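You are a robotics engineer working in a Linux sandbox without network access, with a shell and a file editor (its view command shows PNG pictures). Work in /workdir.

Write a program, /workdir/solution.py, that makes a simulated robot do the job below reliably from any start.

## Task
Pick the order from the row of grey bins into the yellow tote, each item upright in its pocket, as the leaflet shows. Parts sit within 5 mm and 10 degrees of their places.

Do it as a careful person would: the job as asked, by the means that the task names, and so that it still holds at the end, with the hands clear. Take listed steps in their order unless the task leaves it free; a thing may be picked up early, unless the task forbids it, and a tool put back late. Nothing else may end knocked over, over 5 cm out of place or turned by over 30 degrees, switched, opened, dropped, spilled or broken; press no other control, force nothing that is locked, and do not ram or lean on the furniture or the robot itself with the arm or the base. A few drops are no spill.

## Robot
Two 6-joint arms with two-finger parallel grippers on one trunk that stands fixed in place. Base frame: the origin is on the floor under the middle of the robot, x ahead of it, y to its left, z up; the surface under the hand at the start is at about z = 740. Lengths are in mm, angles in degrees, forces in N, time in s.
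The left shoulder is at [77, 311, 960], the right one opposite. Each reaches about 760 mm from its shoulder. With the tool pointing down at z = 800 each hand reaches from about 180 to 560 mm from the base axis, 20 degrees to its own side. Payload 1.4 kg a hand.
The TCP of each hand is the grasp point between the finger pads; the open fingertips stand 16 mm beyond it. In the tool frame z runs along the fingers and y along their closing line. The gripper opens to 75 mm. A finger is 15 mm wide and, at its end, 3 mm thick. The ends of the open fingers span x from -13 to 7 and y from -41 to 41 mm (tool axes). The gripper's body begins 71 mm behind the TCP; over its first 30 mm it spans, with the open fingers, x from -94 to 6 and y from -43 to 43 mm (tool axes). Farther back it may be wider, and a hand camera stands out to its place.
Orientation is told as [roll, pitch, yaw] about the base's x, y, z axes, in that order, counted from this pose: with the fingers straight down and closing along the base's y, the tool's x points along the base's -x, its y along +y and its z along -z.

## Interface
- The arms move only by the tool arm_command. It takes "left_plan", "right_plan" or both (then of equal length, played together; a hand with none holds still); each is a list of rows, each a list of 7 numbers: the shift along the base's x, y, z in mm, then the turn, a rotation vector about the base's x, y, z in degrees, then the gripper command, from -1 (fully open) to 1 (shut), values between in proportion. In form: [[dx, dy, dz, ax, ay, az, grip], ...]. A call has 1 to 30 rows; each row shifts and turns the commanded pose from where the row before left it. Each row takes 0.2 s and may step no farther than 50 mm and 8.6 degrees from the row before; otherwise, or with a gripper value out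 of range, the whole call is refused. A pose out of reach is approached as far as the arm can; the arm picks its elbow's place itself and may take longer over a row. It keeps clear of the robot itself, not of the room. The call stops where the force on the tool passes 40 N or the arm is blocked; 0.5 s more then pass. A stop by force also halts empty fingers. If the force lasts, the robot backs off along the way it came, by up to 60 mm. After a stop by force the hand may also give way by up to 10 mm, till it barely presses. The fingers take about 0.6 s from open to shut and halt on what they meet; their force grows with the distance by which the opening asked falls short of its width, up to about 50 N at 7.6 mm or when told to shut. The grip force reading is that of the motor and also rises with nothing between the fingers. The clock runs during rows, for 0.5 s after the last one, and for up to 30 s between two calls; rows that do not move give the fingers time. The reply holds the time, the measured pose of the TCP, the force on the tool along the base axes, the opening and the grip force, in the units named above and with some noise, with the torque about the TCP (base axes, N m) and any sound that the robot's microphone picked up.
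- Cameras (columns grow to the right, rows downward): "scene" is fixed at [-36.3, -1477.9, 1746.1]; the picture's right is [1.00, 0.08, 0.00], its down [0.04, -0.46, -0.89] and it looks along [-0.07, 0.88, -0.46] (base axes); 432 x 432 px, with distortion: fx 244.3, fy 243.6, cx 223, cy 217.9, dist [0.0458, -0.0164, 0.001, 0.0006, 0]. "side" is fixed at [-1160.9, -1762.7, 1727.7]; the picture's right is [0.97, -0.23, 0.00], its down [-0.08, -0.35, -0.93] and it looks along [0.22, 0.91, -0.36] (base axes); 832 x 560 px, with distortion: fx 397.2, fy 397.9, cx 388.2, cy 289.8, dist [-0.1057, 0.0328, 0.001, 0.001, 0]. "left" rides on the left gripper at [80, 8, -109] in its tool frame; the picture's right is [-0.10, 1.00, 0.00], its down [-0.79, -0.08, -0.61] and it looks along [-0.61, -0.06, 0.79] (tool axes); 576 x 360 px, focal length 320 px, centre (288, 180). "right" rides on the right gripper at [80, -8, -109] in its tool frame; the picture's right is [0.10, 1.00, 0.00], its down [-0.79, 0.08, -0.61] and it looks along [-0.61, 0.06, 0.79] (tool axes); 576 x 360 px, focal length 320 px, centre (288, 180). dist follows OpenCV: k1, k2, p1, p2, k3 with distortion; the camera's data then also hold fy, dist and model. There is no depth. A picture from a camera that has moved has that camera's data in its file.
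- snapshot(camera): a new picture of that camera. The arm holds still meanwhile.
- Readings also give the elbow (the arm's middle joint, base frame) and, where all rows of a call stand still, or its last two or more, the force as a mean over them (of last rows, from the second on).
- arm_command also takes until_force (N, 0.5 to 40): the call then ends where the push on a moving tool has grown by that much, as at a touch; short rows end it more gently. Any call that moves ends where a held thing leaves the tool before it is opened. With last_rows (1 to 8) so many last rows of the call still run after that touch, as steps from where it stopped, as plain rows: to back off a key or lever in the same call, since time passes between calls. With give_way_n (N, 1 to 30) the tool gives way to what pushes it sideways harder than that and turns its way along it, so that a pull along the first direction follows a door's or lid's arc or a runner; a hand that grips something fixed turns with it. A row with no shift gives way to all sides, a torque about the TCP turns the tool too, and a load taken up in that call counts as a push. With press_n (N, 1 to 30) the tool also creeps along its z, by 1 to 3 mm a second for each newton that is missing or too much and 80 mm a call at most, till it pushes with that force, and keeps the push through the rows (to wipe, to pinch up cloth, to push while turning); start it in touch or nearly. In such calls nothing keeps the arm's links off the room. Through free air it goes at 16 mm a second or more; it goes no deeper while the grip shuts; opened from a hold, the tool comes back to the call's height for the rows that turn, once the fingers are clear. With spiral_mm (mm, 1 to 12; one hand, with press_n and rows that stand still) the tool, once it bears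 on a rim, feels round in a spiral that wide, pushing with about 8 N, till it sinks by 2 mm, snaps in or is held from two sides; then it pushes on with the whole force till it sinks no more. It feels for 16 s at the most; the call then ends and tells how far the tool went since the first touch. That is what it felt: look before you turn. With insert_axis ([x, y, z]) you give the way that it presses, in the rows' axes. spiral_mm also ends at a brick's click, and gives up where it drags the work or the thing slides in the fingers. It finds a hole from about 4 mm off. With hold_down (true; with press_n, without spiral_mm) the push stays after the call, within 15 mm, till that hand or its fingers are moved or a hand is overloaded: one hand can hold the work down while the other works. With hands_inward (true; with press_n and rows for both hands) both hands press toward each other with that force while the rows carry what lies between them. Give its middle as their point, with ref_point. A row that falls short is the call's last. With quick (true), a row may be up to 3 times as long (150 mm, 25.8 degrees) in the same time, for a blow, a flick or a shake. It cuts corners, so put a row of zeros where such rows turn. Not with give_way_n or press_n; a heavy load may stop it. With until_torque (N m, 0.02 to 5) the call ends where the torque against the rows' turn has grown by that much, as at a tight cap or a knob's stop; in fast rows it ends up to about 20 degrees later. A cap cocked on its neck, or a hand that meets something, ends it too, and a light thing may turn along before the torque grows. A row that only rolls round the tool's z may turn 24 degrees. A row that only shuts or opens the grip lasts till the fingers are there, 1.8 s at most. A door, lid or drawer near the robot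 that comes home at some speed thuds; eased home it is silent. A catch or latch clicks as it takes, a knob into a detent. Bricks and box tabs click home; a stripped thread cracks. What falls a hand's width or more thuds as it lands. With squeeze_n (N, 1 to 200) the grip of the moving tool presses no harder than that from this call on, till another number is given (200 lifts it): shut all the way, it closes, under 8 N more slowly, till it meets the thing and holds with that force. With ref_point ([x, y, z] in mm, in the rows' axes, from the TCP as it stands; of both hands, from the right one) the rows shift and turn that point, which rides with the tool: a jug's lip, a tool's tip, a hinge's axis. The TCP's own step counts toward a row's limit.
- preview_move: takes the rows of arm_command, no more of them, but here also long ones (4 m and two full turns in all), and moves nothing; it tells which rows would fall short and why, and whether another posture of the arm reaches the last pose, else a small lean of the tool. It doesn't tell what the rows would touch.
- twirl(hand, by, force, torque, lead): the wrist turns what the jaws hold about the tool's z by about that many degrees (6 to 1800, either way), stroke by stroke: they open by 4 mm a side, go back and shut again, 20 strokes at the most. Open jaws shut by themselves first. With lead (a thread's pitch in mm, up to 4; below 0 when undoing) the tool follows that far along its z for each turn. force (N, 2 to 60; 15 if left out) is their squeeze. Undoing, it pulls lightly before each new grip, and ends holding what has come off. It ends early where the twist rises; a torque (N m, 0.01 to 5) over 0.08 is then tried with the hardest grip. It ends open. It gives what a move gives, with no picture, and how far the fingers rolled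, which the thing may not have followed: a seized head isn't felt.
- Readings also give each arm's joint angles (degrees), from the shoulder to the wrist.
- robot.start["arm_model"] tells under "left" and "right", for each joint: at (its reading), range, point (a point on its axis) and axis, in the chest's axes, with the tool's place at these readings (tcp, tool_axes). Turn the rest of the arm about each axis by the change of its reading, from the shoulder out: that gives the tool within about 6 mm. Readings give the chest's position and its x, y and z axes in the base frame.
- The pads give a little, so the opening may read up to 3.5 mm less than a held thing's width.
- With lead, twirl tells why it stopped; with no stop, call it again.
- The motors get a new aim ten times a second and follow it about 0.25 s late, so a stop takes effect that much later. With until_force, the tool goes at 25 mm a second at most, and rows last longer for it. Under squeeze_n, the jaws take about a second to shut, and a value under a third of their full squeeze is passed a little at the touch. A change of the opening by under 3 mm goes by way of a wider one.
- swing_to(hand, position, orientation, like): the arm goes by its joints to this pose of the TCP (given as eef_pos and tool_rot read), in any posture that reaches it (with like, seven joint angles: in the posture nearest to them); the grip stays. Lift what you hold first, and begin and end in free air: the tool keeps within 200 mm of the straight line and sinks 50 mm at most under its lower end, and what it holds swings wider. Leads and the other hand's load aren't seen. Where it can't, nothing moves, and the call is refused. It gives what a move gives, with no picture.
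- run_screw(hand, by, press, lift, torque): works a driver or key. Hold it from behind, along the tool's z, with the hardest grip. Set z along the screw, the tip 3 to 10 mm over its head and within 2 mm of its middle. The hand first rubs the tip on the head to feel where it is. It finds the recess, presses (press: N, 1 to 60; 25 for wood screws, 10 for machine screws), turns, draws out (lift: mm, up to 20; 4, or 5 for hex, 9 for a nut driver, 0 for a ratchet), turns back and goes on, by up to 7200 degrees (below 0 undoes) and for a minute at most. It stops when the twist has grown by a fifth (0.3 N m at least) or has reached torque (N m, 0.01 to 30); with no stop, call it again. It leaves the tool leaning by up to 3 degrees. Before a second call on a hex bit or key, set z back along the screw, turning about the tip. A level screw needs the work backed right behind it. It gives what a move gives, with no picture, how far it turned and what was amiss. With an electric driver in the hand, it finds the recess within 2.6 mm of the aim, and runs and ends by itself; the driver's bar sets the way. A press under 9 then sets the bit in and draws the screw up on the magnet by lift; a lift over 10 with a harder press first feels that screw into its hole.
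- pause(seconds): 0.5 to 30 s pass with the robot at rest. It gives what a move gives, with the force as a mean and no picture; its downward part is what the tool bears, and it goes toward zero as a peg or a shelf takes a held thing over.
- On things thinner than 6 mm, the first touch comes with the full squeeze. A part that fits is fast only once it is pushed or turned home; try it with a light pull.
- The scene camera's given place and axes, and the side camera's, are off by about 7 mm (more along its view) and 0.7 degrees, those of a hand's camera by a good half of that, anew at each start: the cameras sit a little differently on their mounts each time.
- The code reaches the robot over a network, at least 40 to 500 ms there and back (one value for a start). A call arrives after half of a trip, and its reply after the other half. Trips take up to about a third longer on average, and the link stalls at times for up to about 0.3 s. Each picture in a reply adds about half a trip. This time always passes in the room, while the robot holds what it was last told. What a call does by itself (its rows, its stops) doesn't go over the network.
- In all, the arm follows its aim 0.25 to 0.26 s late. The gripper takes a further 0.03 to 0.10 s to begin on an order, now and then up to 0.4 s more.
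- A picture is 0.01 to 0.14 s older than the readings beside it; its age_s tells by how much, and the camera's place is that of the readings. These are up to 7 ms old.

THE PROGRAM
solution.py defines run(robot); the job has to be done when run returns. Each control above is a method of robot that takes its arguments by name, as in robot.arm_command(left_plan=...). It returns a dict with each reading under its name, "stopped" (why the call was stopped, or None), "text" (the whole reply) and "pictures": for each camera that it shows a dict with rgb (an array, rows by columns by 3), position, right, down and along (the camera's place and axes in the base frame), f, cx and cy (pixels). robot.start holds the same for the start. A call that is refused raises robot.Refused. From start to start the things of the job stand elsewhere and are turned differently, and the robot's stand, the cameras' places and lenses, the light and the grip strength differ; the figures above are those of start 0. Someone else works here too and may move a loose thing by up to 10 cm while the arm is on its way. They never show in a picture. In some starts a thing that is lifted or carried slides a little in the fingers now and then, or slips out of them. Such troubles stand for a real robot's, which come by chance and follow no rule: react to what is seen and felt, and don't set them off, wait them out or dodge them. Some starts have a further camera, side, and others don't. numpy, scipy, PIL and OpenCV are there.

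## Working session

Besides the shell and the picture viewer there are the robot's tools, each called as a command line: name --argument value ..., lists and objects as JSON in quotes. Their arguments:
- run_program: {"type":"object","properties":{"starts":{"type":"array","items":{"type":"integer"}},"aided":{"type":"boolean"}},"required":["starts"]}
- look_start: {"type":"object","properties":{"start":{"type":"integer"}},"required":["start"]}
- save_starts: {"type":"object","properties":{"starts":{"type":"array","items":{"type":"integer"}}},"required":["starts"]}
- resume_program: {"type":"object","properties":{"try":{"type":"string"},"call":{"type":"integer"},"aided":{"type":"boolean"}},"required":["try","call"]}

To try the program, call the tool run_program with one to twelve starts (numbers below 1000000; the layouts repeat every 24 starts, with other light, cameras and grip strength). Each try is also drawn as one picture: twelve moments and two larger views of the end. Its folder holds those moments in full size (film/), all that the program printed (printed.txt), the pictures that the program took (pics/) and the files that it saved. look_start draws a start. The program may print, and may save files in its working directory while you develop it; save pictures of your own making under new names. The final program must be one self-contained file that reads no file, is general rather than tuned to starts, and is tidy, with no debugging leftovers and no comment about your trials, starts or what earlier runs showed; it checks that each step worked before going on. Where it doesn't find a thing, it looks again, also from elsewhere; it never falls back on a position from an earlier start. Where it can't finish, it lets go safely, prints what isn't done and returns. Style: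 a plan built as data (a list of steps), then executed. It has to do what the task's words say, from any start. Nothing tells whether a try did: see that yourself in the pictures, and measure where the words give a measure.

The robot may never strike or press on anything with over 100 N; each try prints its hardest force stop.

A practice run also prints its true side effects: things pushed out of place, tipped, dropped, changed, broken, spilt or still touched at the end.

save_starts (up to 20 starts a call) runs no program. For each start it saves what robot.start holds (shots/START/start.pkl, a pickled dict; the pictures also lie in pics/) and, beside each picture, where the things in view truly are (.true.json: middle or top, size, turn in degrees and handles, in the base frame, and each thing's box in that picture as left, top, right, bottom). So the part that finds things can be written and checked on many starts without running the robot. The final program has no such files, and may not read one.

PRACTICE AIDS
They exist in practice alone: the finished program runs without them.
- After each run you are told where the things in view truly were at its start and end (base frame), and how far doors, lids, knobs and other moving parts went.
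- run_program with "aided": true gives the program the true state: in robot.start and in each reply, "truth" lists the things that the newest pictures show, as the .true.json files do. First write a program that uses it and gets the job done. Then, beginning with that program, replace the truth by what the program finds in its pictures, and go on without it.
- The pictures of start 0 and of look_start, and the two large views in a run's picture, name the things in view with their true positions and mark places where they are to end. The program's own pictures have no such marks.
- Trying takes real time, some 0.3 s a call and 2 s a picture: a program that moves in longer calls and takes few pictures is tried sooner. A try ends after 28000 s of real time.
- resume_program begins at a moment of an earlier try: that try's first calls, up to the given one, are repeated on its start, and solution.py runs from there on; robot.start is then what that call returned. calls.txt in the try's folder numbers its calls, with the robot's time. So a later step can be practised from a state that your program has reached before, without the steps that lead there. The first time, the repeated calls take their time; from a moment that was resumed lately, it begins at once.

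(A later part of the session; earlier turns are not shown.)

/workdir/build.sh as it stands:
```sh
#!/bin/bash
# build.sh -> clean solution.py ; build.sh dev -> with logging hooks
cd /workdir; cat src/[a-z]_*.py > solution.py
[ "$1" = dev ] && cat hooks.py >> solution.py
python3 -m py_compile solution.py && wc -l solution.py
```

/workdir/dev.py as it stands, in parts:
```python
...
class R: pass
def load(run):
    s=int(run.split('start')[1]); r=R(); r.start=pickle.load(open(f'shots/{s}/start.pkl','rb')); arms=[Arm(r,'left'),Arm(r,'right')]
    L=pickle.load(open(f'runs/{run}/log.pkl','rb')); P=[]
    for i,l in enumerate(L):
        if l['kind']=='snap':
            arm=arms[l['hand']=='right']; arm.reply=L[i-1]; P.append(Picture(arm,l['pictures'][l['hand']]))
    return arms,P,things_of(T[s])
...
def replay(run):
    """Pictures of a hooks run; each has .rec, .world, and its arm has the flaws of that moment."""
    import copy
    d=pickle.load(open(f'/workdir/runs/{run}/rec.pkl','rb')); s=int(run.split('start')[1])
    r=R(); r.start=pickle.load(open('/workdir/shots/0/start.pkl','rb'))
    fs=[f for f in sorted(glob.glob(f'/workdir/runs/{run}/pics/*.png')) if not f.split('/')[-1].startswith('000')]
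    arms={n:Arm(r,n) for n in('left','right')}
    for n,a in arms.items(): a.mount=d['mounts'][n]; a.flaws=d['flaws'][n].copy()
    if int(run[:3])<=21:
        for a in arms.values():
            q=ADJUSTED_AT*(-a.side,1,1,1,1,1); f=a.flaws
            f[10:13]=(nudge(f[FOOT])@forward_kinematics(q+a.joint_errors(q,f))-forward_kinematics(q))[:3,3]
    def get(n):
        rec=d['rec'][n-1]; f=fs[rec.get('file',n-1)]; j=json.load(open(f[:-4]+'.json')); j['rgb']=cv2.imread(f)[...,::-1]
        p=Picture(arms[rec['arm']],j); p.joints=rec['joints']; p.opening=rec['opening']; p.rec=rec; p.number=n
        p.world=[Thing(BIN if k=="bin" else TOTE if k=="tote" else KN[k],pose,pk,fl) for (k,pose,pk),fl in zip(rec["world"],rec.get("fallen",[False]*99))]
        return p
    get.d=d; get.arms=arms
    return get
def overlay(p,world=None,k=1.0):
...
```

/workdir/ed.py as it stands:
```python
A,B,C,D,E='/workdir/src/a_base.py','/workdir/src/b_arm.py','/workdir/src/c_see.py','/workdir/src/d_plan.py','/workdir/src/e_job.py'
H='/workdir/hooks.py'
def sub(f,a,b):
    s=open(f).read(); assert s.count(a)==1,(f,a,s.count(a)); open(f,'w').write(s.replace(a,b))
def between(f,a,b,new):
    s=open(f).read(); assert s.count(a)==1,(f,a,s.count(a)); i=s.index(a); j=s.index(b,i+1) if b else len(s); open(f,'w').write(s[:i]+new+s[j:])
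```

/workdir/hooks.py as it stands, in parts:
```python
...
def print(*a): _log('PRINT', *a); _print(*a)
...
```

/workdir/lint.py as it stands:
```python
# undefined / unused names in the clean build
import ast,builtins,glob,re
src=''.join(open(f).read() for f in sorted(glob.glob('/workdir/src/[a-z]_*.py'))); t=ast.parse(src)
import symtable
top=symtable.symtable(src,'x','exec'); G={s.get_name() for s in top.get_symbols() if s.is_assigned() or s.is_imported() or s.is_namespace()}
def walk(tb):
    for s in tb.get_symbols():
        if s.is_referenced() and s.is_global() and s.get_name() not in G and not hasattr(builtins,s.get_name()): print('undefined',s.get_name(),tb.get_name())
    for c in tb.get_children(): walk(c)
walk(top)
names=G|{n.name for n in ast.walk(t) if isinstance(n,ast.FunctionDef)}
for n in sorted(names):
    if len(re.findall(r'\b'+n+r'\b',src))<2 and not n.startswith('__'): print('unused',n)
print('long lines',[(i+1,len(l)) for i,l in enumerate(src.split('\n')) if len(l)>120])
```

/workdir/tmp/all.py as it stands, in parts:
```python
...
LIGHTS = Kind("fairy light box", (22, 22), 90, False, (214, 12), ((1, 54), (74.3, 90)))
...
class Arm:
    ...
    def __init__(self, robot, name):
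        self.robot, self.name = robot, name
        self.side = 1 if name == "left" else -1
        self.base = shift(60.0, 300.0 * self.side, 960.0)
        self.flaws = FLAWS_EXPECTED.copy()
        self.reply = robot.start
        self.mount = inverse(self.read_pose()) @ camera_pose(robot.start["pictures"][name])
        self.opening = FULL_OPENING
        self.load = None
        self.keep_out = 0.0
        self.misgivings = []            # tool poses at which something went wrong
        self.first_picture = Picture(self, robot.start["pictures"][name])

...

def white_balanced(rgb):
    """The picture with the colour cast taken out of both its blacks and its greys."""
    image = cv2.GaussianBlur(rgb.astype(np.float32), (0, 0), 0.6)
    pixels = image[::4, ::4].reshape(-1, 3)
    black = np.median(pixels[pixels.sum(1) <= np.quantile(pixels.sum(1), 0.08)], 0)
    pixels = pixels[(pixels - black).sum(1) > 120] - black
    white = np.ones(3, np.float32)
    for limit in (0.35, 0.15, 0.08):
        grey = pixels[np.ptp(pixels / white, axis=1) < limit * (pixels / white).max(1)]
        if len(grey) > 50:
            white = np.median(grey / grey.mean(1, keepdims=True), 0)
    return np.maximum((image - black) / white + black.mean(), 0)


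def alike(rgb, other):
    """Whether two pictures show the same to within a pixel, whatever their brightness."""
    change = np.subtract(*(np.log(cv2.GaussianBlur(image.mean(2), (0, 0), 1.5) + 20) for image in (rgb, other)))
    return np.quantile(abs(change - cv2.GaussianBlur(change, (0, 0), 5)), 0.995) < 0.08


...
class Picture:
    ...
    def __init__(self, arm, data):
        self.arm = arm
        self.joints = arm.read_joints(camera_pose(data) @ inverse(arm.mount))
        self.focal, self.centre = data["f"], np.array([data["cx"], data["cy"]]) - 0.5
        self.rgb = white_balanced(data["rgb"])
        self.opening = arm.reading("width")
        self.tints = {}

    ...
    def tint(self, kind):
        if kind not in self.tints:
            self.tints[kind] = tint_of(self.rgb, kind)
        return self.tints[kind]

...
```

View /workdir/tmp/m.png

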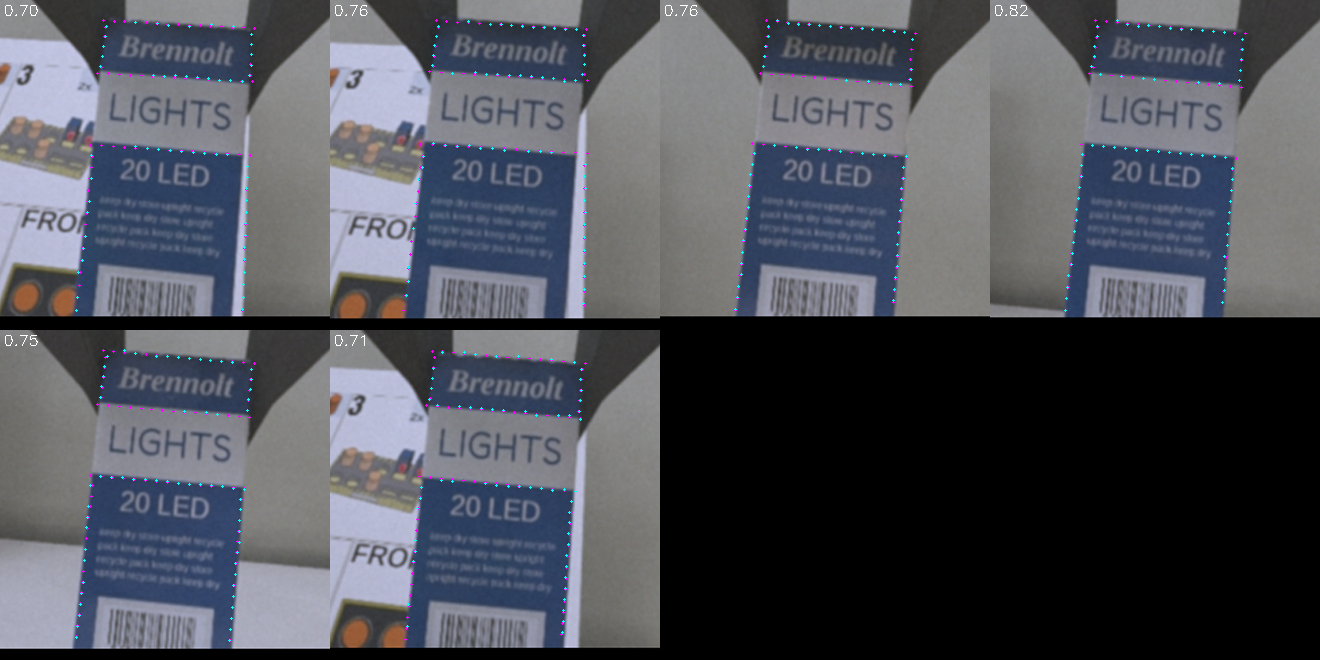

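```bash
cd /workdir && cat > t92.py <<'EOF'
import dev
from dev import *
np.set_printoptions(precision=2)
def wbs(rgb):
    image = cv2.GaussianBlur(rgb.astype(np.float32), (0, 0), 0.6)
    pixels = image[::4, ::4].reshape(-1, 3)
    black = np.median(pixels[pixels.sum(1) <= np.quantile(pixels.sum(1), 0.08)], 0)
    pixels = pixels[(pixels - black).sum(1) > 120] - black
    white = np.ones(3, np.float32)
    for limit in (0.35, 0.15, 0.08):
        grey = pixels[np.ptp(pixels / white, axis=1) < limit * (pixels / white).max(1)]
        if len(grey) > 50: white = np.median(grey / grey.mean(1, keepdims=True), 0)
    return black,white
for run in ('029_start55','029_start60','027_start44'):
    d=pickle.load(open(f'runs/{run}/rec.pkl','rb')); fs=[f for f in sorted(glob.glob(f'runs/{run}/pics/*.png')) if not f.split('/')[-1].startswith('000')]
    print(run)
    for r in d['rec']:
        if r['arm']=='right' and (r['n']<14 or r['n']%3==0):
            b,w=wbs(cv2.imread(fs[r['file']])[...,::-1]); print('  ',r['n'],'H' if r['hold'] else ' ',b.round(),w)
g=replay('029_start55'); p=g(39); im=p.rgb[::-1,::-1]
for x in range(230,350,8): print(x,im[300,x].round(),p.tint(LIGHTS)[::-1,::-1][300,x].round())
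EOF
python3 t92.py
```

```text
029_start55
   7   [42. 41. 39.] [1.09 1.02 0.89]
   8   [40. 39. 37.] [1.09 1.02 0.89]
   9   [36. 36. 33.] [1.09 1.01 0.9 ]
   10   [36. 37. 34.] [1.09 1.01 0.9 ]
   11   [38. 39. 36.] [1.09 1.01 0.89]
   12   [39. 39. 37.] [1.09 1.02 0.89]
   13   [36. 36. 34.] [1.09 1.01 0.9 ]
   15   [35. 34. 32.] [1.13 1.05 0.83]
   39 H [42. 40. 37.] [1.12 1.05 0.83]
   42 H [42. 40. 37.] [1.13 1.05 0.81]
   45 H [41. 39. 36.] [1.12 1.05 0.83]
   63   [39. 39. 37.] [1.08 1.02 0.9 ]
   69   [42. 41. 38.] [1.14 1.05 0.81]
   72   [39. 39. 37.] [1.08 1.01 0.9 ]
   75 H [40. 39. 36.] [1.12 1.06 0.83]
029_start60
   7   [46. 46. 45.] [1.03 1.02 0.95]
   8   [46. 46. 44.] [1.03 1.02 0.95]
   9   [47. 48. 45.] [1.03 1.01 0.96]
   10   [42. 42. 39.] [1.03 1.01 0.95]
   11   [44. 45. 43.] [1.03 1.01 0.95]
   12   [36. 36. 35.] [1.03 1.02 0.95]
   13   [42. 42. 40.] [1.03 1.02 0.95]
   15   [43. 43. 40.] [1.06 1.05 0.89]
   21   [38. 38. 36.] [1.02 1.01 0.97]
   39 H [42. 42. 38.] [1.05 1.05 0.9 ]
   45 H [47. 46. 42.] [1.05 1.05 0.9 ]
   48   [45. 45. 43.] [1.03 1.01 0.96]
   69   [43. 42. 39.] [1.06 1.05 0.89]
   72 H [44. 44. 40.] [1.06 1.05 0.9 ]
   75 H [47. 44. 42.] [1.04 1.06 0.9 ]
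   78   [43. 42. 39.] [1.03 1.02 0.96]
   81 H [36. 37. 33.] [1.07 1.04 0.89]
027_start44
   7   [41. 41. 41.] [1.05 1.02 0.93]
   8   [37. 37. 37.] [1.05 1.02 0.93]
   9   [37. 38. 37.] [1.05 1.02 0.93]
   10   [33. 34. 33.] [1.05 1.02 0.92]
   11   [36. 37. 36.] [1.05 1.02 0.93]
   12   [37. 38. 37.] [1.05 1.02 0.92]
   13   [35. 36. 35.] [1.05 1.02 0.93]
   15   [37. 37. 36.] [1.09 1.05 0.86]
   39   [37. 38. 37.] [1.05 1.02 0.93]
   42   [34. 35. 34.] [1.05 1.02 0.93]
   54 H [38. 38. 37.] [1.06 1.03 0.92]
   60 H [35. 36. 34.] [1.03 1.01 0.96]
   63   [36. 37. 35.] [1.04 1.01 0.95]
   66   [33. 34. 33.] [1.03 1.01 0.96]
   69 H [39. 39. 38.] [1.09 1.05 0.86]
   72   [37. 38. 37.] [1.05 1.02 0.93]
   78   [34. 32. 32.] [1.03 1.03 0.94]
   81 H [32. 33. 32.] [1.05 1.02 0.93]
   84   [36. 36. 35.] [1.04 1.02 0.94]
   87   [34. 35. 34.] [1.04 1.01 0.95]
230 [37. 52. 72.] 30.0
238 [38. 52. 74.] 32.0
246 [38. 51. 73.] 31.0
254 [38. 51. 73.] 30.0
262 [42. 53. 77.] 30.0
270 [51. 61. 84.] 30.0
278 [58. 69. 92.] 29.0
286 [66. 75. 94.] 24.0
294 [55. 67. 89.] 30.0
302 [57. 69. 91.] 29.0
310 [38. 53. 77.] 34.0
318 [38. 52. 78.] 34.0
326 [50. 57. 76.] 23.0
334 [144. 146. 166.] 13.0
342 [89. 88. 86.] 0.0
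```

```bash
cd /workdir && (OMP_NUM_THREADS=1 timeout 570 python3 t90.py src 029 027 > tmp/a.txt 2>&1 &) ; sleep 3; python3 - <<'EOF'
from ed import *
between(C,'def white_balanced(rgb):','def alike(','''def colour_cast(image):
    """The colour in which a picture shows black, and that of its greys above this."""
    pixels = image[::4, ::4].reshape(-1, 3)
    black = np.median(pixels[pixels.sum(1) <= np.quantile(pixels.sum(1), 0.08)], 0)
    pixels = pixels[(pixels - black).sum(1) > 120] - black
    white = np.ones(3, np.float32)
    for limit in (0.35, 0.15, 0.08):
        grey = pixels[np.ptp(pixels / white, axis=1) < limit * (pixels / white).max(1)]
        if len(grey) > 50:
            white = np.median(grey / grey.mean(1, keepdims=True), 0)
    return black, white


''')
sub(C,'''        self.rgb = white_balanced(data["rgb"])
''','''        image = cv2.GaussianBlur(data["rgb"].astype(np.float32), (0, 0), 0.6)
        black, white = colour_cast(image)
        if data["along"][2] < -0.6 or not arm.whites:       # the table is a true grey, the wall is not
            arm.whites.append(white)
        self.rgb = np.maximum((image - black) / np.median(arm.whites, 0) + black.mean(), 0)
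''')
sub(B,'''        self.first_picture =''','''        self.whites = []                # the colour of grey in this camera's pictures
        self.first_picture =''')
sub('/workdir/dev.py','''    get.d=d; get.arms=arms
''','''    for a in arms.values(): a.whites=[]
    for n in range(1,13): get(n)
    get.d=d; get.arms=arms
''')
EOF
OMP_NUM_THREADS=1 timeout 560 python3 t90.py src 029 027 > tmp/b.txt 2>&1; sleep 8; cat tmp/a.txt; echo; cat tmp/b.txt
```

```text
crayo 95 match [0.62 0.68 0.89 0.94] mean [ 0.4   0.5  -0.24  0.08] rms [1.24 1.74 1.34 0.61] bad 0 | slides 28 bad 0 low 0
fairy 94 match [0.63 0.67 0.78 0.86] mean [0.65 0.2  0.08 0.32] rms [2.12 1.7  1.28 1.19] bad 2 | slides 29 bad 0 low 0
mint  117 match [0.52 0.61 0.69 0.74] mean [0.61 0.36 0.21 0.25] rms [1.81 1.49 1.22 0.72] bad 1 | slides 42 bad 0 low 1
vitam 120 match [0.55 0.7  0.78 0.83] mean [ 0.21 -0.69  0.43  0.31] rms [2.08 1.62 1.14 0.76] bad 2 | slides 41 bad 1 low 0
   027_start53 28 vita  [ 0.8   7.19 -2.39  2.94 -0.22]
   029_start53 24 vita  [ 0.84  7.66 -2.01  2.53  0.71]
   029_start53 24 vita slide [ 0.84  7.7  -2.02  2.54  0.69]
   029_start53 62 mint  [0.69 6.42 3.28 3.52 0.61]
   029_start55 39 fair  [ 0.76 -7.59  0.67 -2.68  3.34]
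   029_start59 54 mint slide [ 0.48 -0.57  1.01 -1.73 -0.51]
   029_start60 40 fair  [0.97 8.59 0.5  1.94 0.1 ]

crayo 95 match [0.6  0.68 0.89 0.94] mean [ 0.34  0.5  -0.19  0.07] rms [1.23 1.73 1.32 0.58] bad 0 | slides 28 bad 0 low 0
fairy 94 match [0.63 0.7  0.85 0.92] mean [1.12 0.16 0.21 0.43] rms [2.09 1.68 1.31 1.05] bad 1 | slides 29 bad 0 low 0
mint  117 match [0.51 0.61 0.68 0.74] mean [0.6  0.34 0.24 0.31] rms [1.85 1.48 1.26 0.9 ] bad 1 | slides 42 bad 0 low 1
vitam 120 match [0.59 0.71 0.76 0.84] mean [-0.03 -0.68  0.51  0.43] rms [2.02 1.61 1.16 0.78] bad 1 | slides 41 bad 1 low 0
   029_start53 24 vita  [ 0.86  7.65 -2.    2.67  0.51]
   029_start53 24 vita slide [ 0.85  7.65 -2.    2.68  0.5 ]
   029_start53 62 mint  [0.68 6.48 3.29 3.48 0.56]
   029_start59 54 mint slide [ 0.48 -0.77  0.98 -1.59 -0.01]
   029_start60 40 fair  [0.95 8.7  0.48 2.1  0.46]
```

```bash
cd /workdir && ./build.sh && python3 lint.py && cp -r src old/src_030 && ./build.sh dev
```

```text
1911 solution.py
unused run
long lines []
2004 solution.py
```

run_program --starts '[72,73,74,75,76,77,78,80,81,84,87,89]' --aided true

```text
start 72: the program ran to its end; ended at 764 s after 427 calls; force stops 0; side effects: none; picture: runs/030_start72/film.png
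truly, at the start (base frame, mm): order tote middle [610.0, 66.0, 762.0], turned -83.0 degrees; mint tin middle [326.0, -31.0, 787.0], turned -96.0 degrees; mint tin middle [565.0, -242.0, 783.0], turned -82.0 degrees; vitamin jar middle [563.0, 345.0, 783.0], turned -173.0 degrees; crayon box middle [317.0, -231.0, 790.0], turned 10.0 degrees; crayon box middle [391.0, -428.0, 786.0], turned -121.0 degrees; vitamin jar middle [347.0, 346.0, 787.0], turned 60.0 degrees; vitamin jar middle [546.0, 428.0, 783.0], turned -144.0 degrees; mint tin middle [401.0, -113.0, 787.0], turned -22.0 degrees; fairy light box middle [413.0, 207.0, 789.0], turned 111.0 degrees; fairy light box middle [334.0, 103.0, 789.0], turned -95.0 degrees; bulb box middle [401.0, 101.0, 783.0], turned -93.0 degrees; second pick bin middle [372.0, 146.0, 772.0], turned -94.0 degrees; chalk box middle [404.0, -344.0, 786.0], turned -79.0 degrees; first pick bin middle [361.0, 405.0, 772.0], turned -94.0 degrees; fourth pick bin middle [365.0, -304.0, 772.0], turned -83.0 degrees
truly, at the end (base frame, mm): order tote middle [610.0, 66.0, 762.0], turned -83.0 degrees; mint tin middle [651.0, 71.0, 789.0], turned -66.0 degrees; mint tin middle [550.0, 196.0, 789.0], turned -86.0 degrees; vitamin jar middle [634.0, 208.0, 789.0], turned 170.0 degrees; crayon box middle [575.0, -8.0, 792.0], turned 96.0 degrees; crayon box middle [583.0, -78.0, 792.0], turned -83.0 degrees; vitamin jar middle [566.0, 61.0, 789.0], turned -47.0 degrees; vitamin jar middle [643.0, 140.0, 789.0], turned -162.0 degrees; mint tin middle [558.0, 130.0, 789.0], turned -25.0 degrees; fairy light box middle [668.0, -66.0, 791.0], turned 97.0 degrees; fairy light box middle [660.0, 0.0, 791.0], turned -83.0 degrees; zinc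 jar middle [329.0, 448.0, 787.0], turned -73.0 degrees; first pick bin middle [361.0, 405.0, 772.0], turned -94.0 degrees; chalk box middle [403.0, -343.0, 786.0], turned -79.0 degrees; fourth pick bin middle [365.0, -303.0, 772.0], turned -83.0 degrees; second pick bin middle [372.0, 146.0, 772.0], turned -94.0 degrees

start 73: the program ran to its end; ended at 954 s after 542 calls; force stops 0; side effects: none; picture: runs/030_start73/film.png
truly, at the start (base frame, mm): order tote middle [667.0, 143.0, 762.0], turned -89.0 degrees; mint tin middle [673.0, -179.0, 783.0], turned -41.0 degrees; vitamin jar middle [457.0, 464.0, 787.0], turned -33.0 degrees; crayon box middle [431.0, -133.0, 790.0], turned 146.0 degrees; crayon box middle [361.0, -330.0, 786.0], turned 176.0 degrees; vitamin jar middle [466.0, 567.0, 787.0], turned -31.0 degrees; vitamin jar middle [710.0, 453.0, 783.0], turned 122.0 degrees; mint tin middle [501.0, 55.0, 787.0], turned -45.0 degrees; fairy light box middle [413.0, 347.0, 789.0], turned -168.0 degrees; fairy light box middle [368.0, 260.0, 789.0], turned 48.0 degrees; zinc jar middle [386.0, 549.0, 787.0], turned -51.0 degrees; first pick bin middle [432.0, 521.0, 772.0], turned -71.0 degrees; chalk box middle [461.0, -244.0, 786.0], turned -86.0 degrees; fourth pick bin middle [428.0, -200.0, 772.0], turned -90.0 degrees; second pick bin middle [402.0, 292.0, 772.0], turned -88.0 degrees; bulb box middle [436.0, 250.0, 783.0], turned -87.0 degrees
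truly, at the end (base frame, mm): order tote middle [628.0, 146.0, 762.0], turned -87.0 degrees; mint tin middle [669.0, 148.0, 789.0], turned -83.0 degrees; mint tin middle [577.0, 280.0, 789.0], turned 115.0 degrees; vitamin jar middle [586.0, 143.0, 789.0], turned -154.0 degrees; vitamin jar middle [664.0, 284.0, 789.0], turned -60.0 degrees; vitamin jar middle [666.0, 217.0, 789.0], turned 104.0 degrees; mint tin middle [583.0, 213.0, 789.0], turned -46.0 degrees; fairy light box middle [672.0, 81.0, 791.0], turned -87.0 degrees; fairy light box middle [676.0, 12.0, 791.0], turned 93.0 degrees; first pick bin middle [432.0, 521.0, 772.0], turned -71.0 degrees; second pick bin middle [402.0, 292.0, 772.0], turned -88.0 degrees; chalk box middle [461.0, -244.0, 786.0], turned -86.0 degrees; fourth pick bin middle [428.0, -200.0, 772.0], turned -90.0 degrees; balm middle [450.0, -725.0, 771.0], turned -90.0 degrees

start 74: the program ran to its end; ended at 642 s after 410 calls; force stops 0; side effects: none; picture: runs/030_start74/film.png
truly, at the start (base frame, mm): order tote middle [626.0, -44.0, 762.0], turned -90.0 degrees; mint tin middle [383.0, -121.0, 787.0], turned -93.0 degrees; mint tin middle [601.0, -336.0, 783.0], turned 23.0 degrees; vitamin jar middle [417.0, 231.0, 787.0], turned 33.0 degrees; crayon box middle [464.0, -553.0, 786.0], turned -15.0 degrees; crayon box middle [376.0, -533.0, 786.0], turned -171.0 degrees; vitamin jar middle [602.0, 225.0, 783.0], turned 3.0 degrees; vitamin jar middle [442.0, 327.0, 787.0], turned -132.0 degrees; mint tin middle [465.0, -140.0, 787.0], turned 157.0 degrees; fairy light box middle [454.0, 113.0, 789.0], turned 131.0 degrees; fairy light box middle [401.0, 31.0, 789.0], turned 178.0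 degrees; liquorice tin middle [388.0, -207.0, 787.0], turned -132.0 degrees; zinc jar middle [372.0, 324.0, 787.0], turned -69.0 degrees; third pick bin middle [420.0, -159.0, 772.0], turned -85.0 degrees; first pick bin middle [408.0, 284.0, 772.0], turned -89.0 degrees; fourth pick bin middle [428.0, -400.0, 772.0], turned -90.0 degrees
truly, at the end (base frame, mm): order tote middle [626.0, -44.0, 762.0], turned -90.0 degrees; mint tin middle [584.0, 96.0, 789.0], turned -116.0 degrees; mint tin middle [668.0, -44.0, 789.0], turned 23.0 degrees; vitamin jar middle [583.0, -44.0, 789.0], turned -21.0 degrees; crayon box middle [582.0, -181.0, 792.0], turned 89.0 degrees; crayon box middle [582.0, -111.0, 792.0], turned -90.0 degrees; vitamin jar middle [669.0, 94.0, 789.0], turned 31.0 degrees; vitamin jar middle [669.0, 26.0, 789.0], turned -143.0 degrees; mint tin middle [584.0, 24.0, 789.0], turned -151.0 degrees; fairy light box middle [668.0, -180.0, 791.0], turned 90.0 degrees; fairy light box middle [668.0, -114.0, 791.0], turned 180.0 degrees; zinc jar middle [372.0, 324.0, 787.0], turned -69.0 degrees; chalk box middle [461.0, -444.0, 786.0], turned -86.0 degrees; fourth pick bin middle [428.0, -400.0, 772.0], turned -90.0 degrees; first pick bin middle [408.0, 284.0, 772.0], turned -89.0 degrees; liquorice tin middle [388.0, -207.0, 787.0], turned -132.0 degrees

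start 75: the program ran to its end; ended at 608 s after 412 calls; force stops 0; side effects: none; picture: runs/030_start75/film.png
truly, at the start (base frame, mm): order tote middle [576.0, 164.0, 762.0], turned -92.0 degrees; mint tin middle [340.0, 97.0, 787.0], turned 169.0 degrees; mint tin middle [509.0, -101.0, 783.0], turned 72.0 degrees; vitamin jar middle [601.0, 409.0, 783.0], turned -1.0 degrees; crayon box middle [346.0, -180.0, 790.0], turned 147.0 degrees; crayon box middle [412.0, -361.0, 786.0], turned 122.0 degrees; vitamin jar middle [414.0, 475.0, 787.0], turned -132.0 degrees; vitamin jar middle [584.0, 514.0, 783.0], turned 55.0 degrees; mint tin middle [422.0, 73.0, 787.0], turned 64.0 degrees; fairy light box middle [398.0, 314.0, 789.0], turned 175.0 degrees; fairy light box middle [340.0, 209.0, 789.0], turned -89.0 degrees; liquorice tin middle [350.0, -12.0, 787.0], turned -132.0 degrees; zinc jar middle [348.0, 534.0, 787.0], turned -80.0 degrees; third pick bin middle [381.0, 36.0, 772.0], turned -85.0 degrees; fourth pick bin middle [384.0, -192.0, 772.0], turned -94.0 degrees; first pick bin middle [375.0, 488.0, 772.0], turned -100.0 degrees
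truly, at the end (base frame, mm): order tote middle [576.0, 164.0, 762.0], turned -92.0 degrees; mint tin middle [534.0, 234.0, 789.0], turned -146.0 degrees; mint tin middle [617.0, 162.0, 789.0], turned 103.0 degrees; vitamin jar middle [622.0, 301.0, 789.0], turned -31.0 degrees; crayon box middle [531.0, 96.0, 792.0], turned 89.0 degrees; crayon box middle [527.0, 26.0, 792.0], turned -92.0 degrees; vitamin jar middle [534.0, 165.0, 789.0], turned -131.0 degrees; vitamin jar middle [620.0, 232.0, 789.0], turned 32.0 degrees; mint tin middle [536.0, 302.0, 789.0], turned 55.0 degrees; fairy light box middle [616.0, 94.0, 791.0], turned 88.0 degrees; fairy light box middle [614.0, 23.0, 791.0], turned -92.0 degrees; zinc jar middle [348.0, 534.0, 787.0], turned -80.0 degrees; first pick bin middle [375.0, 488.0, 772.0], turned -100.0 degrees; second pick bin middle [373.0, 256.0, 772.0], turned -88.0 degrees; chalk box middle [414.0, -238.0, 786.0], turned -90.0 degrees; bulb box middle [408.0, 214.0, 783.0], turned -86.0 degrees

start 76: the program ran to its end; ended at 901 s after 471 calls; force stops 0; side effects: none; picture: runs/030_start76/film.png
truly, at the start (base frame, mm): order tote middle [531.0, -45.0, 762.0], turned 84.0 degrees; mint tin middle [290.0, -84.0, 787.0], turned -103.0 degrees; mint tin middle [347.0, -174.0, 787.0], turned -130.0 degrees; vitamin jar middle [446.0, 206.0, 783.0], turned 69.0 degrees; crayon box middle [351.0, -365.0, 790.0], turned -98.0 degrees; crayon box middle [265.0, -453.0, 790.0], turned -90.0 degrees; vitamin jar middle [549.0, 391.0, 783.0], turned 115.0 degrees; vitamin jar middle [566.0, 198.0, 783.0], turned 122.0 degrees; mint tin middle [543.0, -300.0, 783.0], turned -174.0 degrees; fairy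 light box middle [288.0, 95.0, 789.0], turned -69.0 degrees; fairy light box middle [468.0, 302.0, 785.0], turned 107.0 degrees; zinc jar middle [293.0, 381.0, 787.0], turned -70.0 degrees; liquorice tin middle [280.0, -169.0, 787.0], turned -143.0 degrees; third pick bin middle [319.0, -127.0, 772.0], turned -96.0 degrees; first pick bin middle [328.0, 340.0, 772.0], turned -90.0 degrees; bulb box middle [355.0, 81.0, 783.0], turned -90.0 degrees
truly, at the end (base frame, mm): order tote middle [531.0, -45.0, 762.0], turned 84.0 degrees; mint tin middle [560.0, -186.0, 789.0], turned -174.0 degrees; mint tin middle [490.0, -40.0, 789.0], turned -43.0 degrees; vitamin jar middle [481.0, -110.0, 789.0], turned -6.0 degrees; crayon box middle [580.0, 18.0, 792.0], turned -95.0 degrees; crayon box middle [587.0, 87.0, 792.0], turned -96.0 degrees; vitamin jar middle [573.0, -49.0, 789.0], turned 75.0 degrees; vitamin jar middle [474.0, -178.0, 789.0], turned 59.0 degrees; mint tin middle [567.0, -118.0, 789.0], turned -162.0 degrees; fairy light box middle [494.0, 30.0, 791.0], turned 174.0 degrees; fairy light box middle [502.0, 97.0, 791.0], turned -96.0 degrees; chalk box middle [351.0, -442.0, 786.0], turned -86.0 degrees; zinc jar middle [293.0, 381.0, 787.0], turned -70.0 degrees; fourth pick bin middle [318.0, -398.0, 772.0], turned -90.0 degrees; first pick bin middle [328.0, 340.0, 772.0], turned -90.0 degrees; liquorice tin middle [280.0, -169.0, 787.0], turned -143.0 degrees
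put vitamin jar 2 into its pocket: the vitamin jar slipped out of the fingers

start 77: the program ran to its end; ended at 770 s after 516 calls; force stops 0; side effects: none; picture: runs/030_start77/film.png
truly, at the start (base frame, mm): order tote middle [597.0, -34.0, 762.0], turned -82.0 degrees; mint tin middle [338.0, -61.0, 787.0], turned -97.0 degrees; mint tin middle [415.0, -136.0, 787.0], turned 138.0 degrees; vitamin jar middle [389.0, 280.0, 787.0], turned -89.0 degrees; crayon box middle [386.0, -503.0, 786.0], turned 69.0 degrees; crayon box middle [515.0, -273.0, 786.0], turned 145.0 degrees; vitamin jar middle [321.0, 285.0, 787.0], turned -97.0 degrees; vitamin jar middle [525.0, 446.0, 783.0], turned -145.0 degrees; mint tin middle [407.0, -60.0, 787.0], turned -41.0 degrees; fairy light box middle [533.0, 237.0, 785.0], turned -173.0 degrees; fairy light box middle [339.0, 96.0, 789.0], turned 160.0 degrees; liquorice tin middle [339.0, -147.0, 787.0], turned -136.0 degrees; bulb box middle [411.0, 67.0, 783.0], turned -88.0 degrees; second pick bin middle [378.0, 110.0, 772.0], turned -90.0 degrees; third pick bin middle [373.0, -101.0, 772.0], turned -89.0 degrees; fourth pick bin middle [378.0, -350.0, 772.0], turned -90.0 degrees
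truly, at the end (base frame, mm): order tote middle [597.0, -33.0, 762.0], turned -82.0 degrees; mint tin middle [535.0, 98.0, 789.0], turned -148.0 degrees; mint tin middle [638.0, -28.0, 789.0], turned 142.0 degrees; vitamin jar middle [554.0, -39.0, 789.0], turned -137.0 degrees; crayon box middle [565.0, -109.0, 792.0], turned 98.0 degrees; crayon box middle [575.0, -177.0, 792.0], turned 98.0 degrees; vitamin jar middle [619.0, 108.0, 789.0], turned -102.0 degrees; vitamin jar middle [629.0, 42.0, 789.0], turned 164.0 degrees; mint tin middle [546.0, 30.0, 789.0], turned -87.0 degrees; fairy light box middle [648.0, -95.0, 791.0], turned -173.0 degrees; fairy light box middle [658.0, -163.0, 791.0], turned -172.0 degrees; zinc jar middle [326.0, 370.0, 787.0], turned -74.0 degrees; chalk box middle [411.0, -395.0, 786.0], turned -86.0 degrees; fourth pick bin middle [378.0, -350.0, 772.0], turned -90.0 degrees; first pick bin middle [358.0, 327.0, 772.0], turned -94.0 degrees; liquorice tin middle [339.0, -147.0, 787.0], turned -136.0 degrees
put vitamin jar 3 into its pocket: the vitamin jar is not where it was seen

start 78: the program ran to its end; ended at 1047 s after 555 calls; force stops 0; side effects: none; picture: runs/030_start78/film.png
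truly, at the start (base frame, mm): order tote middle [661.0, -34.0, 762.0], turned -91.0 degrees; mint tin middle [675.0, -346.0, 783.0], turned 50.0 degrees; mint tin middle [554.0, -287.0, 783.0], turned 66.0 degrees; vitamin jar middle [460.0, 283.0, 787.0], turned -93.0 degrees; crayon box middle [407.0, -576.0, 786.0], turned -18.0 degrees; crayon box middle [449.0, -370.0, 790.0], turned -70.0 degrees; vitamin jar middle [331.0, 230.0, 783.0], turned 68.0 degrees; vitamin jar middle [564.0, 364.0, 783.0], turned 157.0 degrees; mint tin middle [463.0, -231.0, 787.0], turned -151.0 degrees; fairy light box middle [424.0, 113.0, 789.0], turned -175.0 degrees; fairy light box middle [660.0, 208.0, 785.0], turned 130.0 degrees; zinc jar middle [393.0, 331.0, 787.0], turned -70.0 degrees; first pick bin middle [428.0, 290.0, 772.0], turned -90.0 degrees; chalk box middle [452.0, -439.0, 786.0], turned -89.0 degrees; fourth pick bin middle [421.0, -393.0, 772.0], turned -93.0 degrees; liquorice tin middle [385.0, -210.0, 787.0], turned -144.0 degrees
truly, at the end (base frame, mm): order tote middle [625.0, -34.0, 762.0], turned -91.0 degrees; mint tin middle [667.0, -35.0, 789.0], turned 49.0 degrees; mint tin middle [584.0, 103.0, 789.0], turned 40.0 degrees; vitamin jar middle [670.0, 104.0, 789.0], turned -107.0 degrees; crayon box middle [581.0, -103.0, 792.0], turned 89.0 degrees; crayon box middle [579.0, -172.0, 792.0], turned -91.0 degrees; vitamin jar middle [581.0, -34.0, 789.0], turned 33.0 degrees; vitamin jar middle [668.0, 34.0, 789.0], turned 125.0 degrees; mint tin middle [583.0, 34.0, 789.0], turned -78.0 degrees; fairy light box middle [666.0, -103.0, 791.0], turned 89.0 degrees; fairy light box middle [665.0, -174.0, 791.0], turned 89.0 degrees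; zinc jar middle [393.0, 331.0, 787.0], turned -70.0 degrees; chalk box middle [452.0, -439.0, 786.0], turned -89.0 degrees; fourth pick bin middle [421.0, -393.0, 772.0], turned -93.0 degrees; first pick bin middle [428.0, 290.0, 772.0], turned -90.0 degrees; liquorice tin middle [385.0, -210.0, 787.0], turned -144.0 degrees
put crayon box 1 into its pocket: the crayon box is no longer where it was

start 80: the program ran to its end; ended at 891 s after 524 calls; force stops 0; side effects: none; picture: runs/030_start80/film.png
truly, at the start (base frame, mm): order tote middle [714.0, 25.0, 762.0], turned -84.0 degrees; mint tin middle [415.0, -10.0, 787.0], turned -88.0 degrees; mint tin middle [481.0, -110.0, 787.0], turned -126.0 degrees; vitamin jar middle [508.0, 438.0, 787.0], turned -59.0 degrees; crayon box middle [415.0, -379.0, 790.0], turned -92.0 degrees; crayon box middle [651.0, -296.0, 786.0], turned -9.0 degrees; vitamin jar middle [453.0, 338.0, 787.0], turned 123.0 degrees; vitamin jar middle [679.0, 361.0, 783.0], turned 78.0 degrees; mint tin middle [486.0, -25.0, 787.0], turned -43.0 degrees; fairy light box middle [492.0, 198.0, 789.0], turned 75.0 degrees; fairy light box middle [443.0, 111.0, 789.0], turned -97.0 degrees; liquorice tin middle [414.0, -110.0, 787.0], turned -138.0 degrees; zinc jar middle [428.0, 425.0, 787.0], turned -69.0 degrees; third pick bin middle [450.0, -65.0, 772.0], turned -91.0 degrees; first pick bin middle [463.0, 384.0, 772.0], turned -89.0 degrees; fourth pick bin middle [460.0, -325.0, 772.0], turned -95.0 degrees
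truly, at the end (base frame, mm): order tote middle [680.0, 24.0, 762.0], turned -83.0 degrees; mint tin middle [722.0, 30.0, 789.0], turned -89.0 degrees; mint tin middle [620.0, 156.0, 789.0], turned -131.0 degrees; vitamin jar middle [638.0, 18.0, 789.0], turned -66.0 degrees; crayon box middle [644.0, -49.0, 792.0], turned -83.0 degrees; crayon box middle [652.0, -119.0, 792.0], turned -83.0 degrees; vitamin jar middle [713.0, 98.0, 789.0], turned 56.0 degrees; vitamin jar middle [705.0, 166.0, 789.0], turned 72.0 degrees; mint tin middle [628.0, 88.0, 789.0], turned -89.0 degrees; fairy light box middle [729.0, -38.0, 791.0], turned 97.0 degrees; fairy light box middle [737.0, -106.0, 791.0], turned -84.0 degrees; zinc jar middle [428.0, 425.0, 787.0], turned -69.0 degrees; chalk box middle [489.0, -372.0, 786.0], turned -91.0 degrees; first pick bin middle [463.0, 384.0, 772.0], turned -89.0 degrees; fourth pick bin middle [460.0, -325.0, 772.0], turned -95.0 degrees; liquorice tin middle [414.0, -110.0, 787.0], turned -138.0 degrees

start 81: the program ran to its end; ended at 1057 s after 562 calls; force stops 0; side effects: none; picture: runs/030_start81/film.png
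truly, at the start (base frame, mm): order tote middle [629.0, 109.0, 762.0], turned -88.0 degrees; mint tin middle [394.0, 26.0, 787.0], turned -30.0 degrees; mint tin middle [469.0, -65.0, 787.0], turned -124.0 degrees; vitamin jar middle [465.0, 451.0, 787.0], turned -74.0 degrees; crayon box middle [425.0, -214.0, 790.0], turned -65.0 degrees; crayon box middle [555.0, -128.0, 786.0], turned 46.0 degrees; vitamin jar middle [393.0, 409.0, 787.0], turned 168.0 degrees; vitamin jar middle [658.0, 385.0, 783.0], turned 96.0 degrees; mint tin middle [471.0, 20.0, 787.0], turned -42.0 degrees; fairy light box middle [575.0, 367.0, 785.0], turned 45.0 degrees; fairy light box middle [374.0, 288.0, 789.0], turned 53.0 degrees; chalk box middle [442.0, -316.0, 786.0], turned -94.0 degrees; bulb box middle [442.0, 195.0, 783.0], turned -85.0 degrees; fourth pick bin middle [415.0, -268.0, 772.0], turned -98.0 degrees; second pick bin middle [406.0, 236.0, 772.0], turned -86.0 degrees; liquorice tin middle [401.0, -66.0, 787.0], turned -137.0 degrees
truly, at the end (base frame, mm): order tote middle [629.0, 109.0, 762.0], turned -88.0 degrees; mint tin middle [582.0, 246.0, 789.0], turned -104.0 degrees; mint tin middle [584.0, 177.0, 789.0], turned -128.0 degrees; vitamin jar middle [668.0, 246.0, 789.0], turned -88.0 degrees; crayon box middle [587.0, 38.0, 792.0], turned -88.0 degrees; crayon box middle [591.0, -29.0, 792.0], turned 92.0 degrees; vitamin jar middle [585.0, 107.0, 789.0], turned 120.0 degrees; vitamin jar middle [668.0, 179.0, 789.0], turned 74.0 degrees; mint tin middle [671.0, 110.0, 789.0], turned -49.0 degrees; fairy light box middle [673.0, 41.0, 791.0], turned 2.0 degrees; fairy light box middle [675.0, -26.0, 791.0], turned 92.0 degrees; zinc jar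 middle [385.0, 519.0, 787.0], turned -57.0 degrees; first pick bin middle [428.0, 485.0, 772.0], turned -78.0 degrees; chalk box middle [442.0, -316.0, 786.0], turned -94.0 degrees; fourth pick bin middle [415.0, -268.0, 772.0], turned -98.0 degrees; second pick bin middle [406.0, 236.0, 772.0], turned -86.0 degrees
put vitamin jar 3 into its pocket: the vitamin jar slipped out of the fingers
put mint tin 3 into its pocket: the mint tin is not where it was seen

start 84: the program ran to its end; ended at 1161 s after 596 calls; force stops 0; side effects: none; picture: runs/030_start84/film.png
truly, at the start (base frame, mm): order tote middle [663.0, -3.0, 762.0], turned -88.0 degrees; mint tin middle [383.0, -75.0, 787.0], turned -91.0 degrees; mint tin middle [471.0, -173.0, 787.0], turned -144.0 degrees; vitamin jar middle [577.0, 399.0, 783.0], turned 170.0 degrees; crayon box middle [520.0, -371.0, 790.0], turned -98.0 degrees; crayon box middle [645.0, -322.0, 786.0], turned -66.0 degrees; vitamin jar middle [373.0, 329.0, 787.0], turned -94.0 degrees; vitamin jar middle [576.0, 241.0, 783.0], turned 99.0 degrees; mint tin middle [451.0, -67.0, 787.0], turned -36.0 degrees; fairy light box middle [462.0, 140.0, 789.0], turned -17.0 degrees; fairy light box middle [394.0, 185.0, 789.0], turned 91.0 degrees; liquorice tin middle [391.0, -160.0, 787.0], turned -131.0 degrees; zinc jar middle [373.0, 415.0, 787.0], turned -70.0 degrees; third pick bin middle [421.0, -111.0, 772.0], turned -83.0 degrees; first pick bin middle [407.0, 374.0, 772.0], turned -91.0 degrees; bulb box middle [464.0, 78.0, 783.0], turned -88.0 degrees
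truly, at the end (base frame, mm): order tote middle [625.0, 0.0, 762.0], turned -86.0 degrees; mint tin middle [571.0, 136.0, 789.0], turned -151.0 degrees; mint tin middle [666.0, 3.0, 789.0], turned -130.0 degrees; vitamin jar middle [662.0, 72.0, 789.0], turned 128.0 degrees; crayon box middle [590.0, -139.0, 792.0], turned -85.0 degrees; crayon box middle [586.0, -72.0, 792.0], turned -86.0 degrees; vitamin jar middle [581.0, -3.0, 789.0], turned -113.0 degrees; vitamin jar middle [656.0, 141.0, 789.0], turned 82.0 degrees; mint tin middle [578.0, 66.0, 789.0], turned -50.0 degrees; fairy light box middle [676.0, -135.0, 791.0], turned -86.0 degrees; fairy light box middle [670.0, -64.0, 791.0], turned 94.0 degrees; zinc jar middle [373.0, 415.0, 787.0], turned -70.0 degrees; first pick bin middle [407.0, 374.0, 772.0], turned -91.0 degrees; fourth pick bin middle [515.0, -438.0, 772.0], turned -80.0 degrees; chalk box middle [554.0, -476.0, 786.0], turned -76.0 degrees; liquorice tin middle [391.0, -160.0, 787.0], turned -131.0 degrees
put mint tin 1 into its pocket: the mint tin slipped out of the fingers
put crayon box 2 into its pocket: the crayon box slipped out of the fingers

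start 87: the program ran to its end; ended at 676 s after 407 calls; force stops 0; side effects: none; picture: runs/030_start87/film.png
truly, at the start (base frame, mm): order tote middle [598.0, -29.0, 762.0], turned -100.0 degrees; mint tin middle [284.0, -32.0, 783.0], turned -150.0 degrees; mint tin middle [586.0, -308.0, 783.0], turned 16.0 degrees; vitamin jar middle [561.0, 221.0, 783.0], turned 105.0 degrees; crayon box middle [441.0, -505.0, 786.0], turned -86.0 degrees; crayon box middle [338.0, -385.0, 790.0], turned -50.0 degrees; vitamin jar middle [513.0, 436.0, 783.0], turned 170.0 degrees; vitamin jar middle [633.0, 312.0, 783.0], turned 66.0 degrees; mint tin middle [390.0, -94.0, 787.0], turned -96.0 degrees; fairy light box middle [369.0, 150.0, 789.0], turned 157.0 degrees; fairy light box middle [344.0, 67.0, 789.0], turned -88.0 degrees; liquorice tin middle [343.0, -165.0, 787.0], turned -137.0 degrees; zinc jar middle [343.0, 381.0, 787.0], turned -70.0 degrees; third pick bin middle [378.0, -120.0, 772.0], turned -90.0 degrees; first pick bin middle [378.0, 340.0, 772.0], turned -90.0 degrees; fourth pick bin middle [378.0, -350.0, 772.0], turned -90.0 degrees
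truly, at the end (base frame, mm): order tote middle [598.0, -29.0, 762.0], turned -100.0 degrees; mint tin middle [579.0, 116.0, 789.0], turned -151.0 degrees; mint tin middle [567.0, 45.0, 789.0], turned 79.0 degrees; vitamin jar middle [556.0, -21.0, 789.0], turned 86.0 degrees; crayon box middle [544.0, -91.0, 792.0], turned 80.0 degrees; crayon box middle [532.0, -159.0, 792.0], turned 80.0 degrees; vitamin jar middle [651.0, 31.0, 789.0], turned 118.0 degrees; vitamin jar middle [664.0, 99.0, 789.0], turned 60.0 degrees; mint tin middle [639.0, -35.0, 789.0], turned -40.0 degrees; fairy light box middle [627.0, -104.0, 791.0], turned 80.0 degrees; fairy light box middle [615.0, -171.0, 791.0], turned -100.0 degrees; zinc jar middle [343.0, 381.0, 787.0], turned -70.0 degrees; chalk box middle [411.0, -395.0, 786.0], turned -86.0 degrees; fourth pick bin middle [378.0, -350.0, 772.0], turned -90.0 degrees; first pick bin middle [378.0, 340.0, 772.0], turned -90.0 degrees; liquorice tin middle [343.0, -165.0, 787.0], turned -137.0 degrees

start 89: the program ran to its end; ended at 911 s after 520 calls; force stops 0; side effects: none; picture: runs/030_start89/film.png
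truly, at the start (base frame, mm): order tote middle [715.0, -27.0, 762.0], turned -90.0 degrees; mint tin middle [741.0, -265.0, 783.0], turned 152.0 degrees; mint tin middle [490.0, -158.0, 787.0], turned -124.0 degrees; vitamin jar middle [726.0, 370.0, 783.0], turned 128.0 degrees; crayon box middle [563.0, -498.0, 786.0], turned -42.0 degrees; vitamin jar middle [458.0, 305.0, 787.0], turned -12.0 degrees; vitamin jar middle [594.0, 259.0, 783.0], turned 66.0 degrees; mint tin middle [418.0, -83.0, 787.0], turned -158.0 degrees; fairy light box middle [382.0, 49.0, 785.0], turned -4.0 degrees; fairy light box middle [443.0, 64.0, 789.0], turned -90.0 degrees; second pick bin middle [478.0, 110.0, 772.0], turned -90.0 degrees; bulb box middle [511.0, 67.0, 783.0], turned -88.0 degrees; zinc jar middle [425.0, 395.0, 787.0], turned -68.0 degrees; first pick bin middle [461.0, 355.0, 772.0], turned -89.0 degrees; chalk box middle [508.0, -376.0, 786.0], turned -82.0 degrees; fourth pick bin middle [472.0, -334.0, 772.0], turned -86.0 degrees
truly, at the end (base frame, mm): order tote middle [674.0, -28.0, 762.0], turned -91.0 degrees; mint tin middle [716.0, -29.0, 789.0], turned 151.0 degrees; mint tin middle [632.0, 43.0, 789.0], turned -169.0 degrees; vitamin jar middle [719.0, 109.0, 789.0], turned 94.0 degrees; crayon box middle [626.0, -164.0, 792.0], turned -91.0 degrees; crayon box middle [628.0, -96.0, 792.0], turned -91.0 degrees; vitamin jar middle [630.0, -26.0, 789.0], turned -57.0 degrees; vitamin jar middle [718.0, 41.0, 789.0], turned 90.0 degrees; mint tin middle [634.0, 110.0, 789.0], turned 167.0 degrees; fairy light box middle [714.0, -98.0, 791.0], turned -1.0 degrees; fairy light box middle [712.0, -165.0, 791.0], turned -91.0 degrees; chalk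 box middle [508.0, -376.0, 786.0], turned -82.0 degrees; first pick bin middle [461.0, 355.0, 772.0], turned -89.0 degrees; fourth pick bin middle [472.0, -334.0, 772.0], turned -86.0 degrees
```

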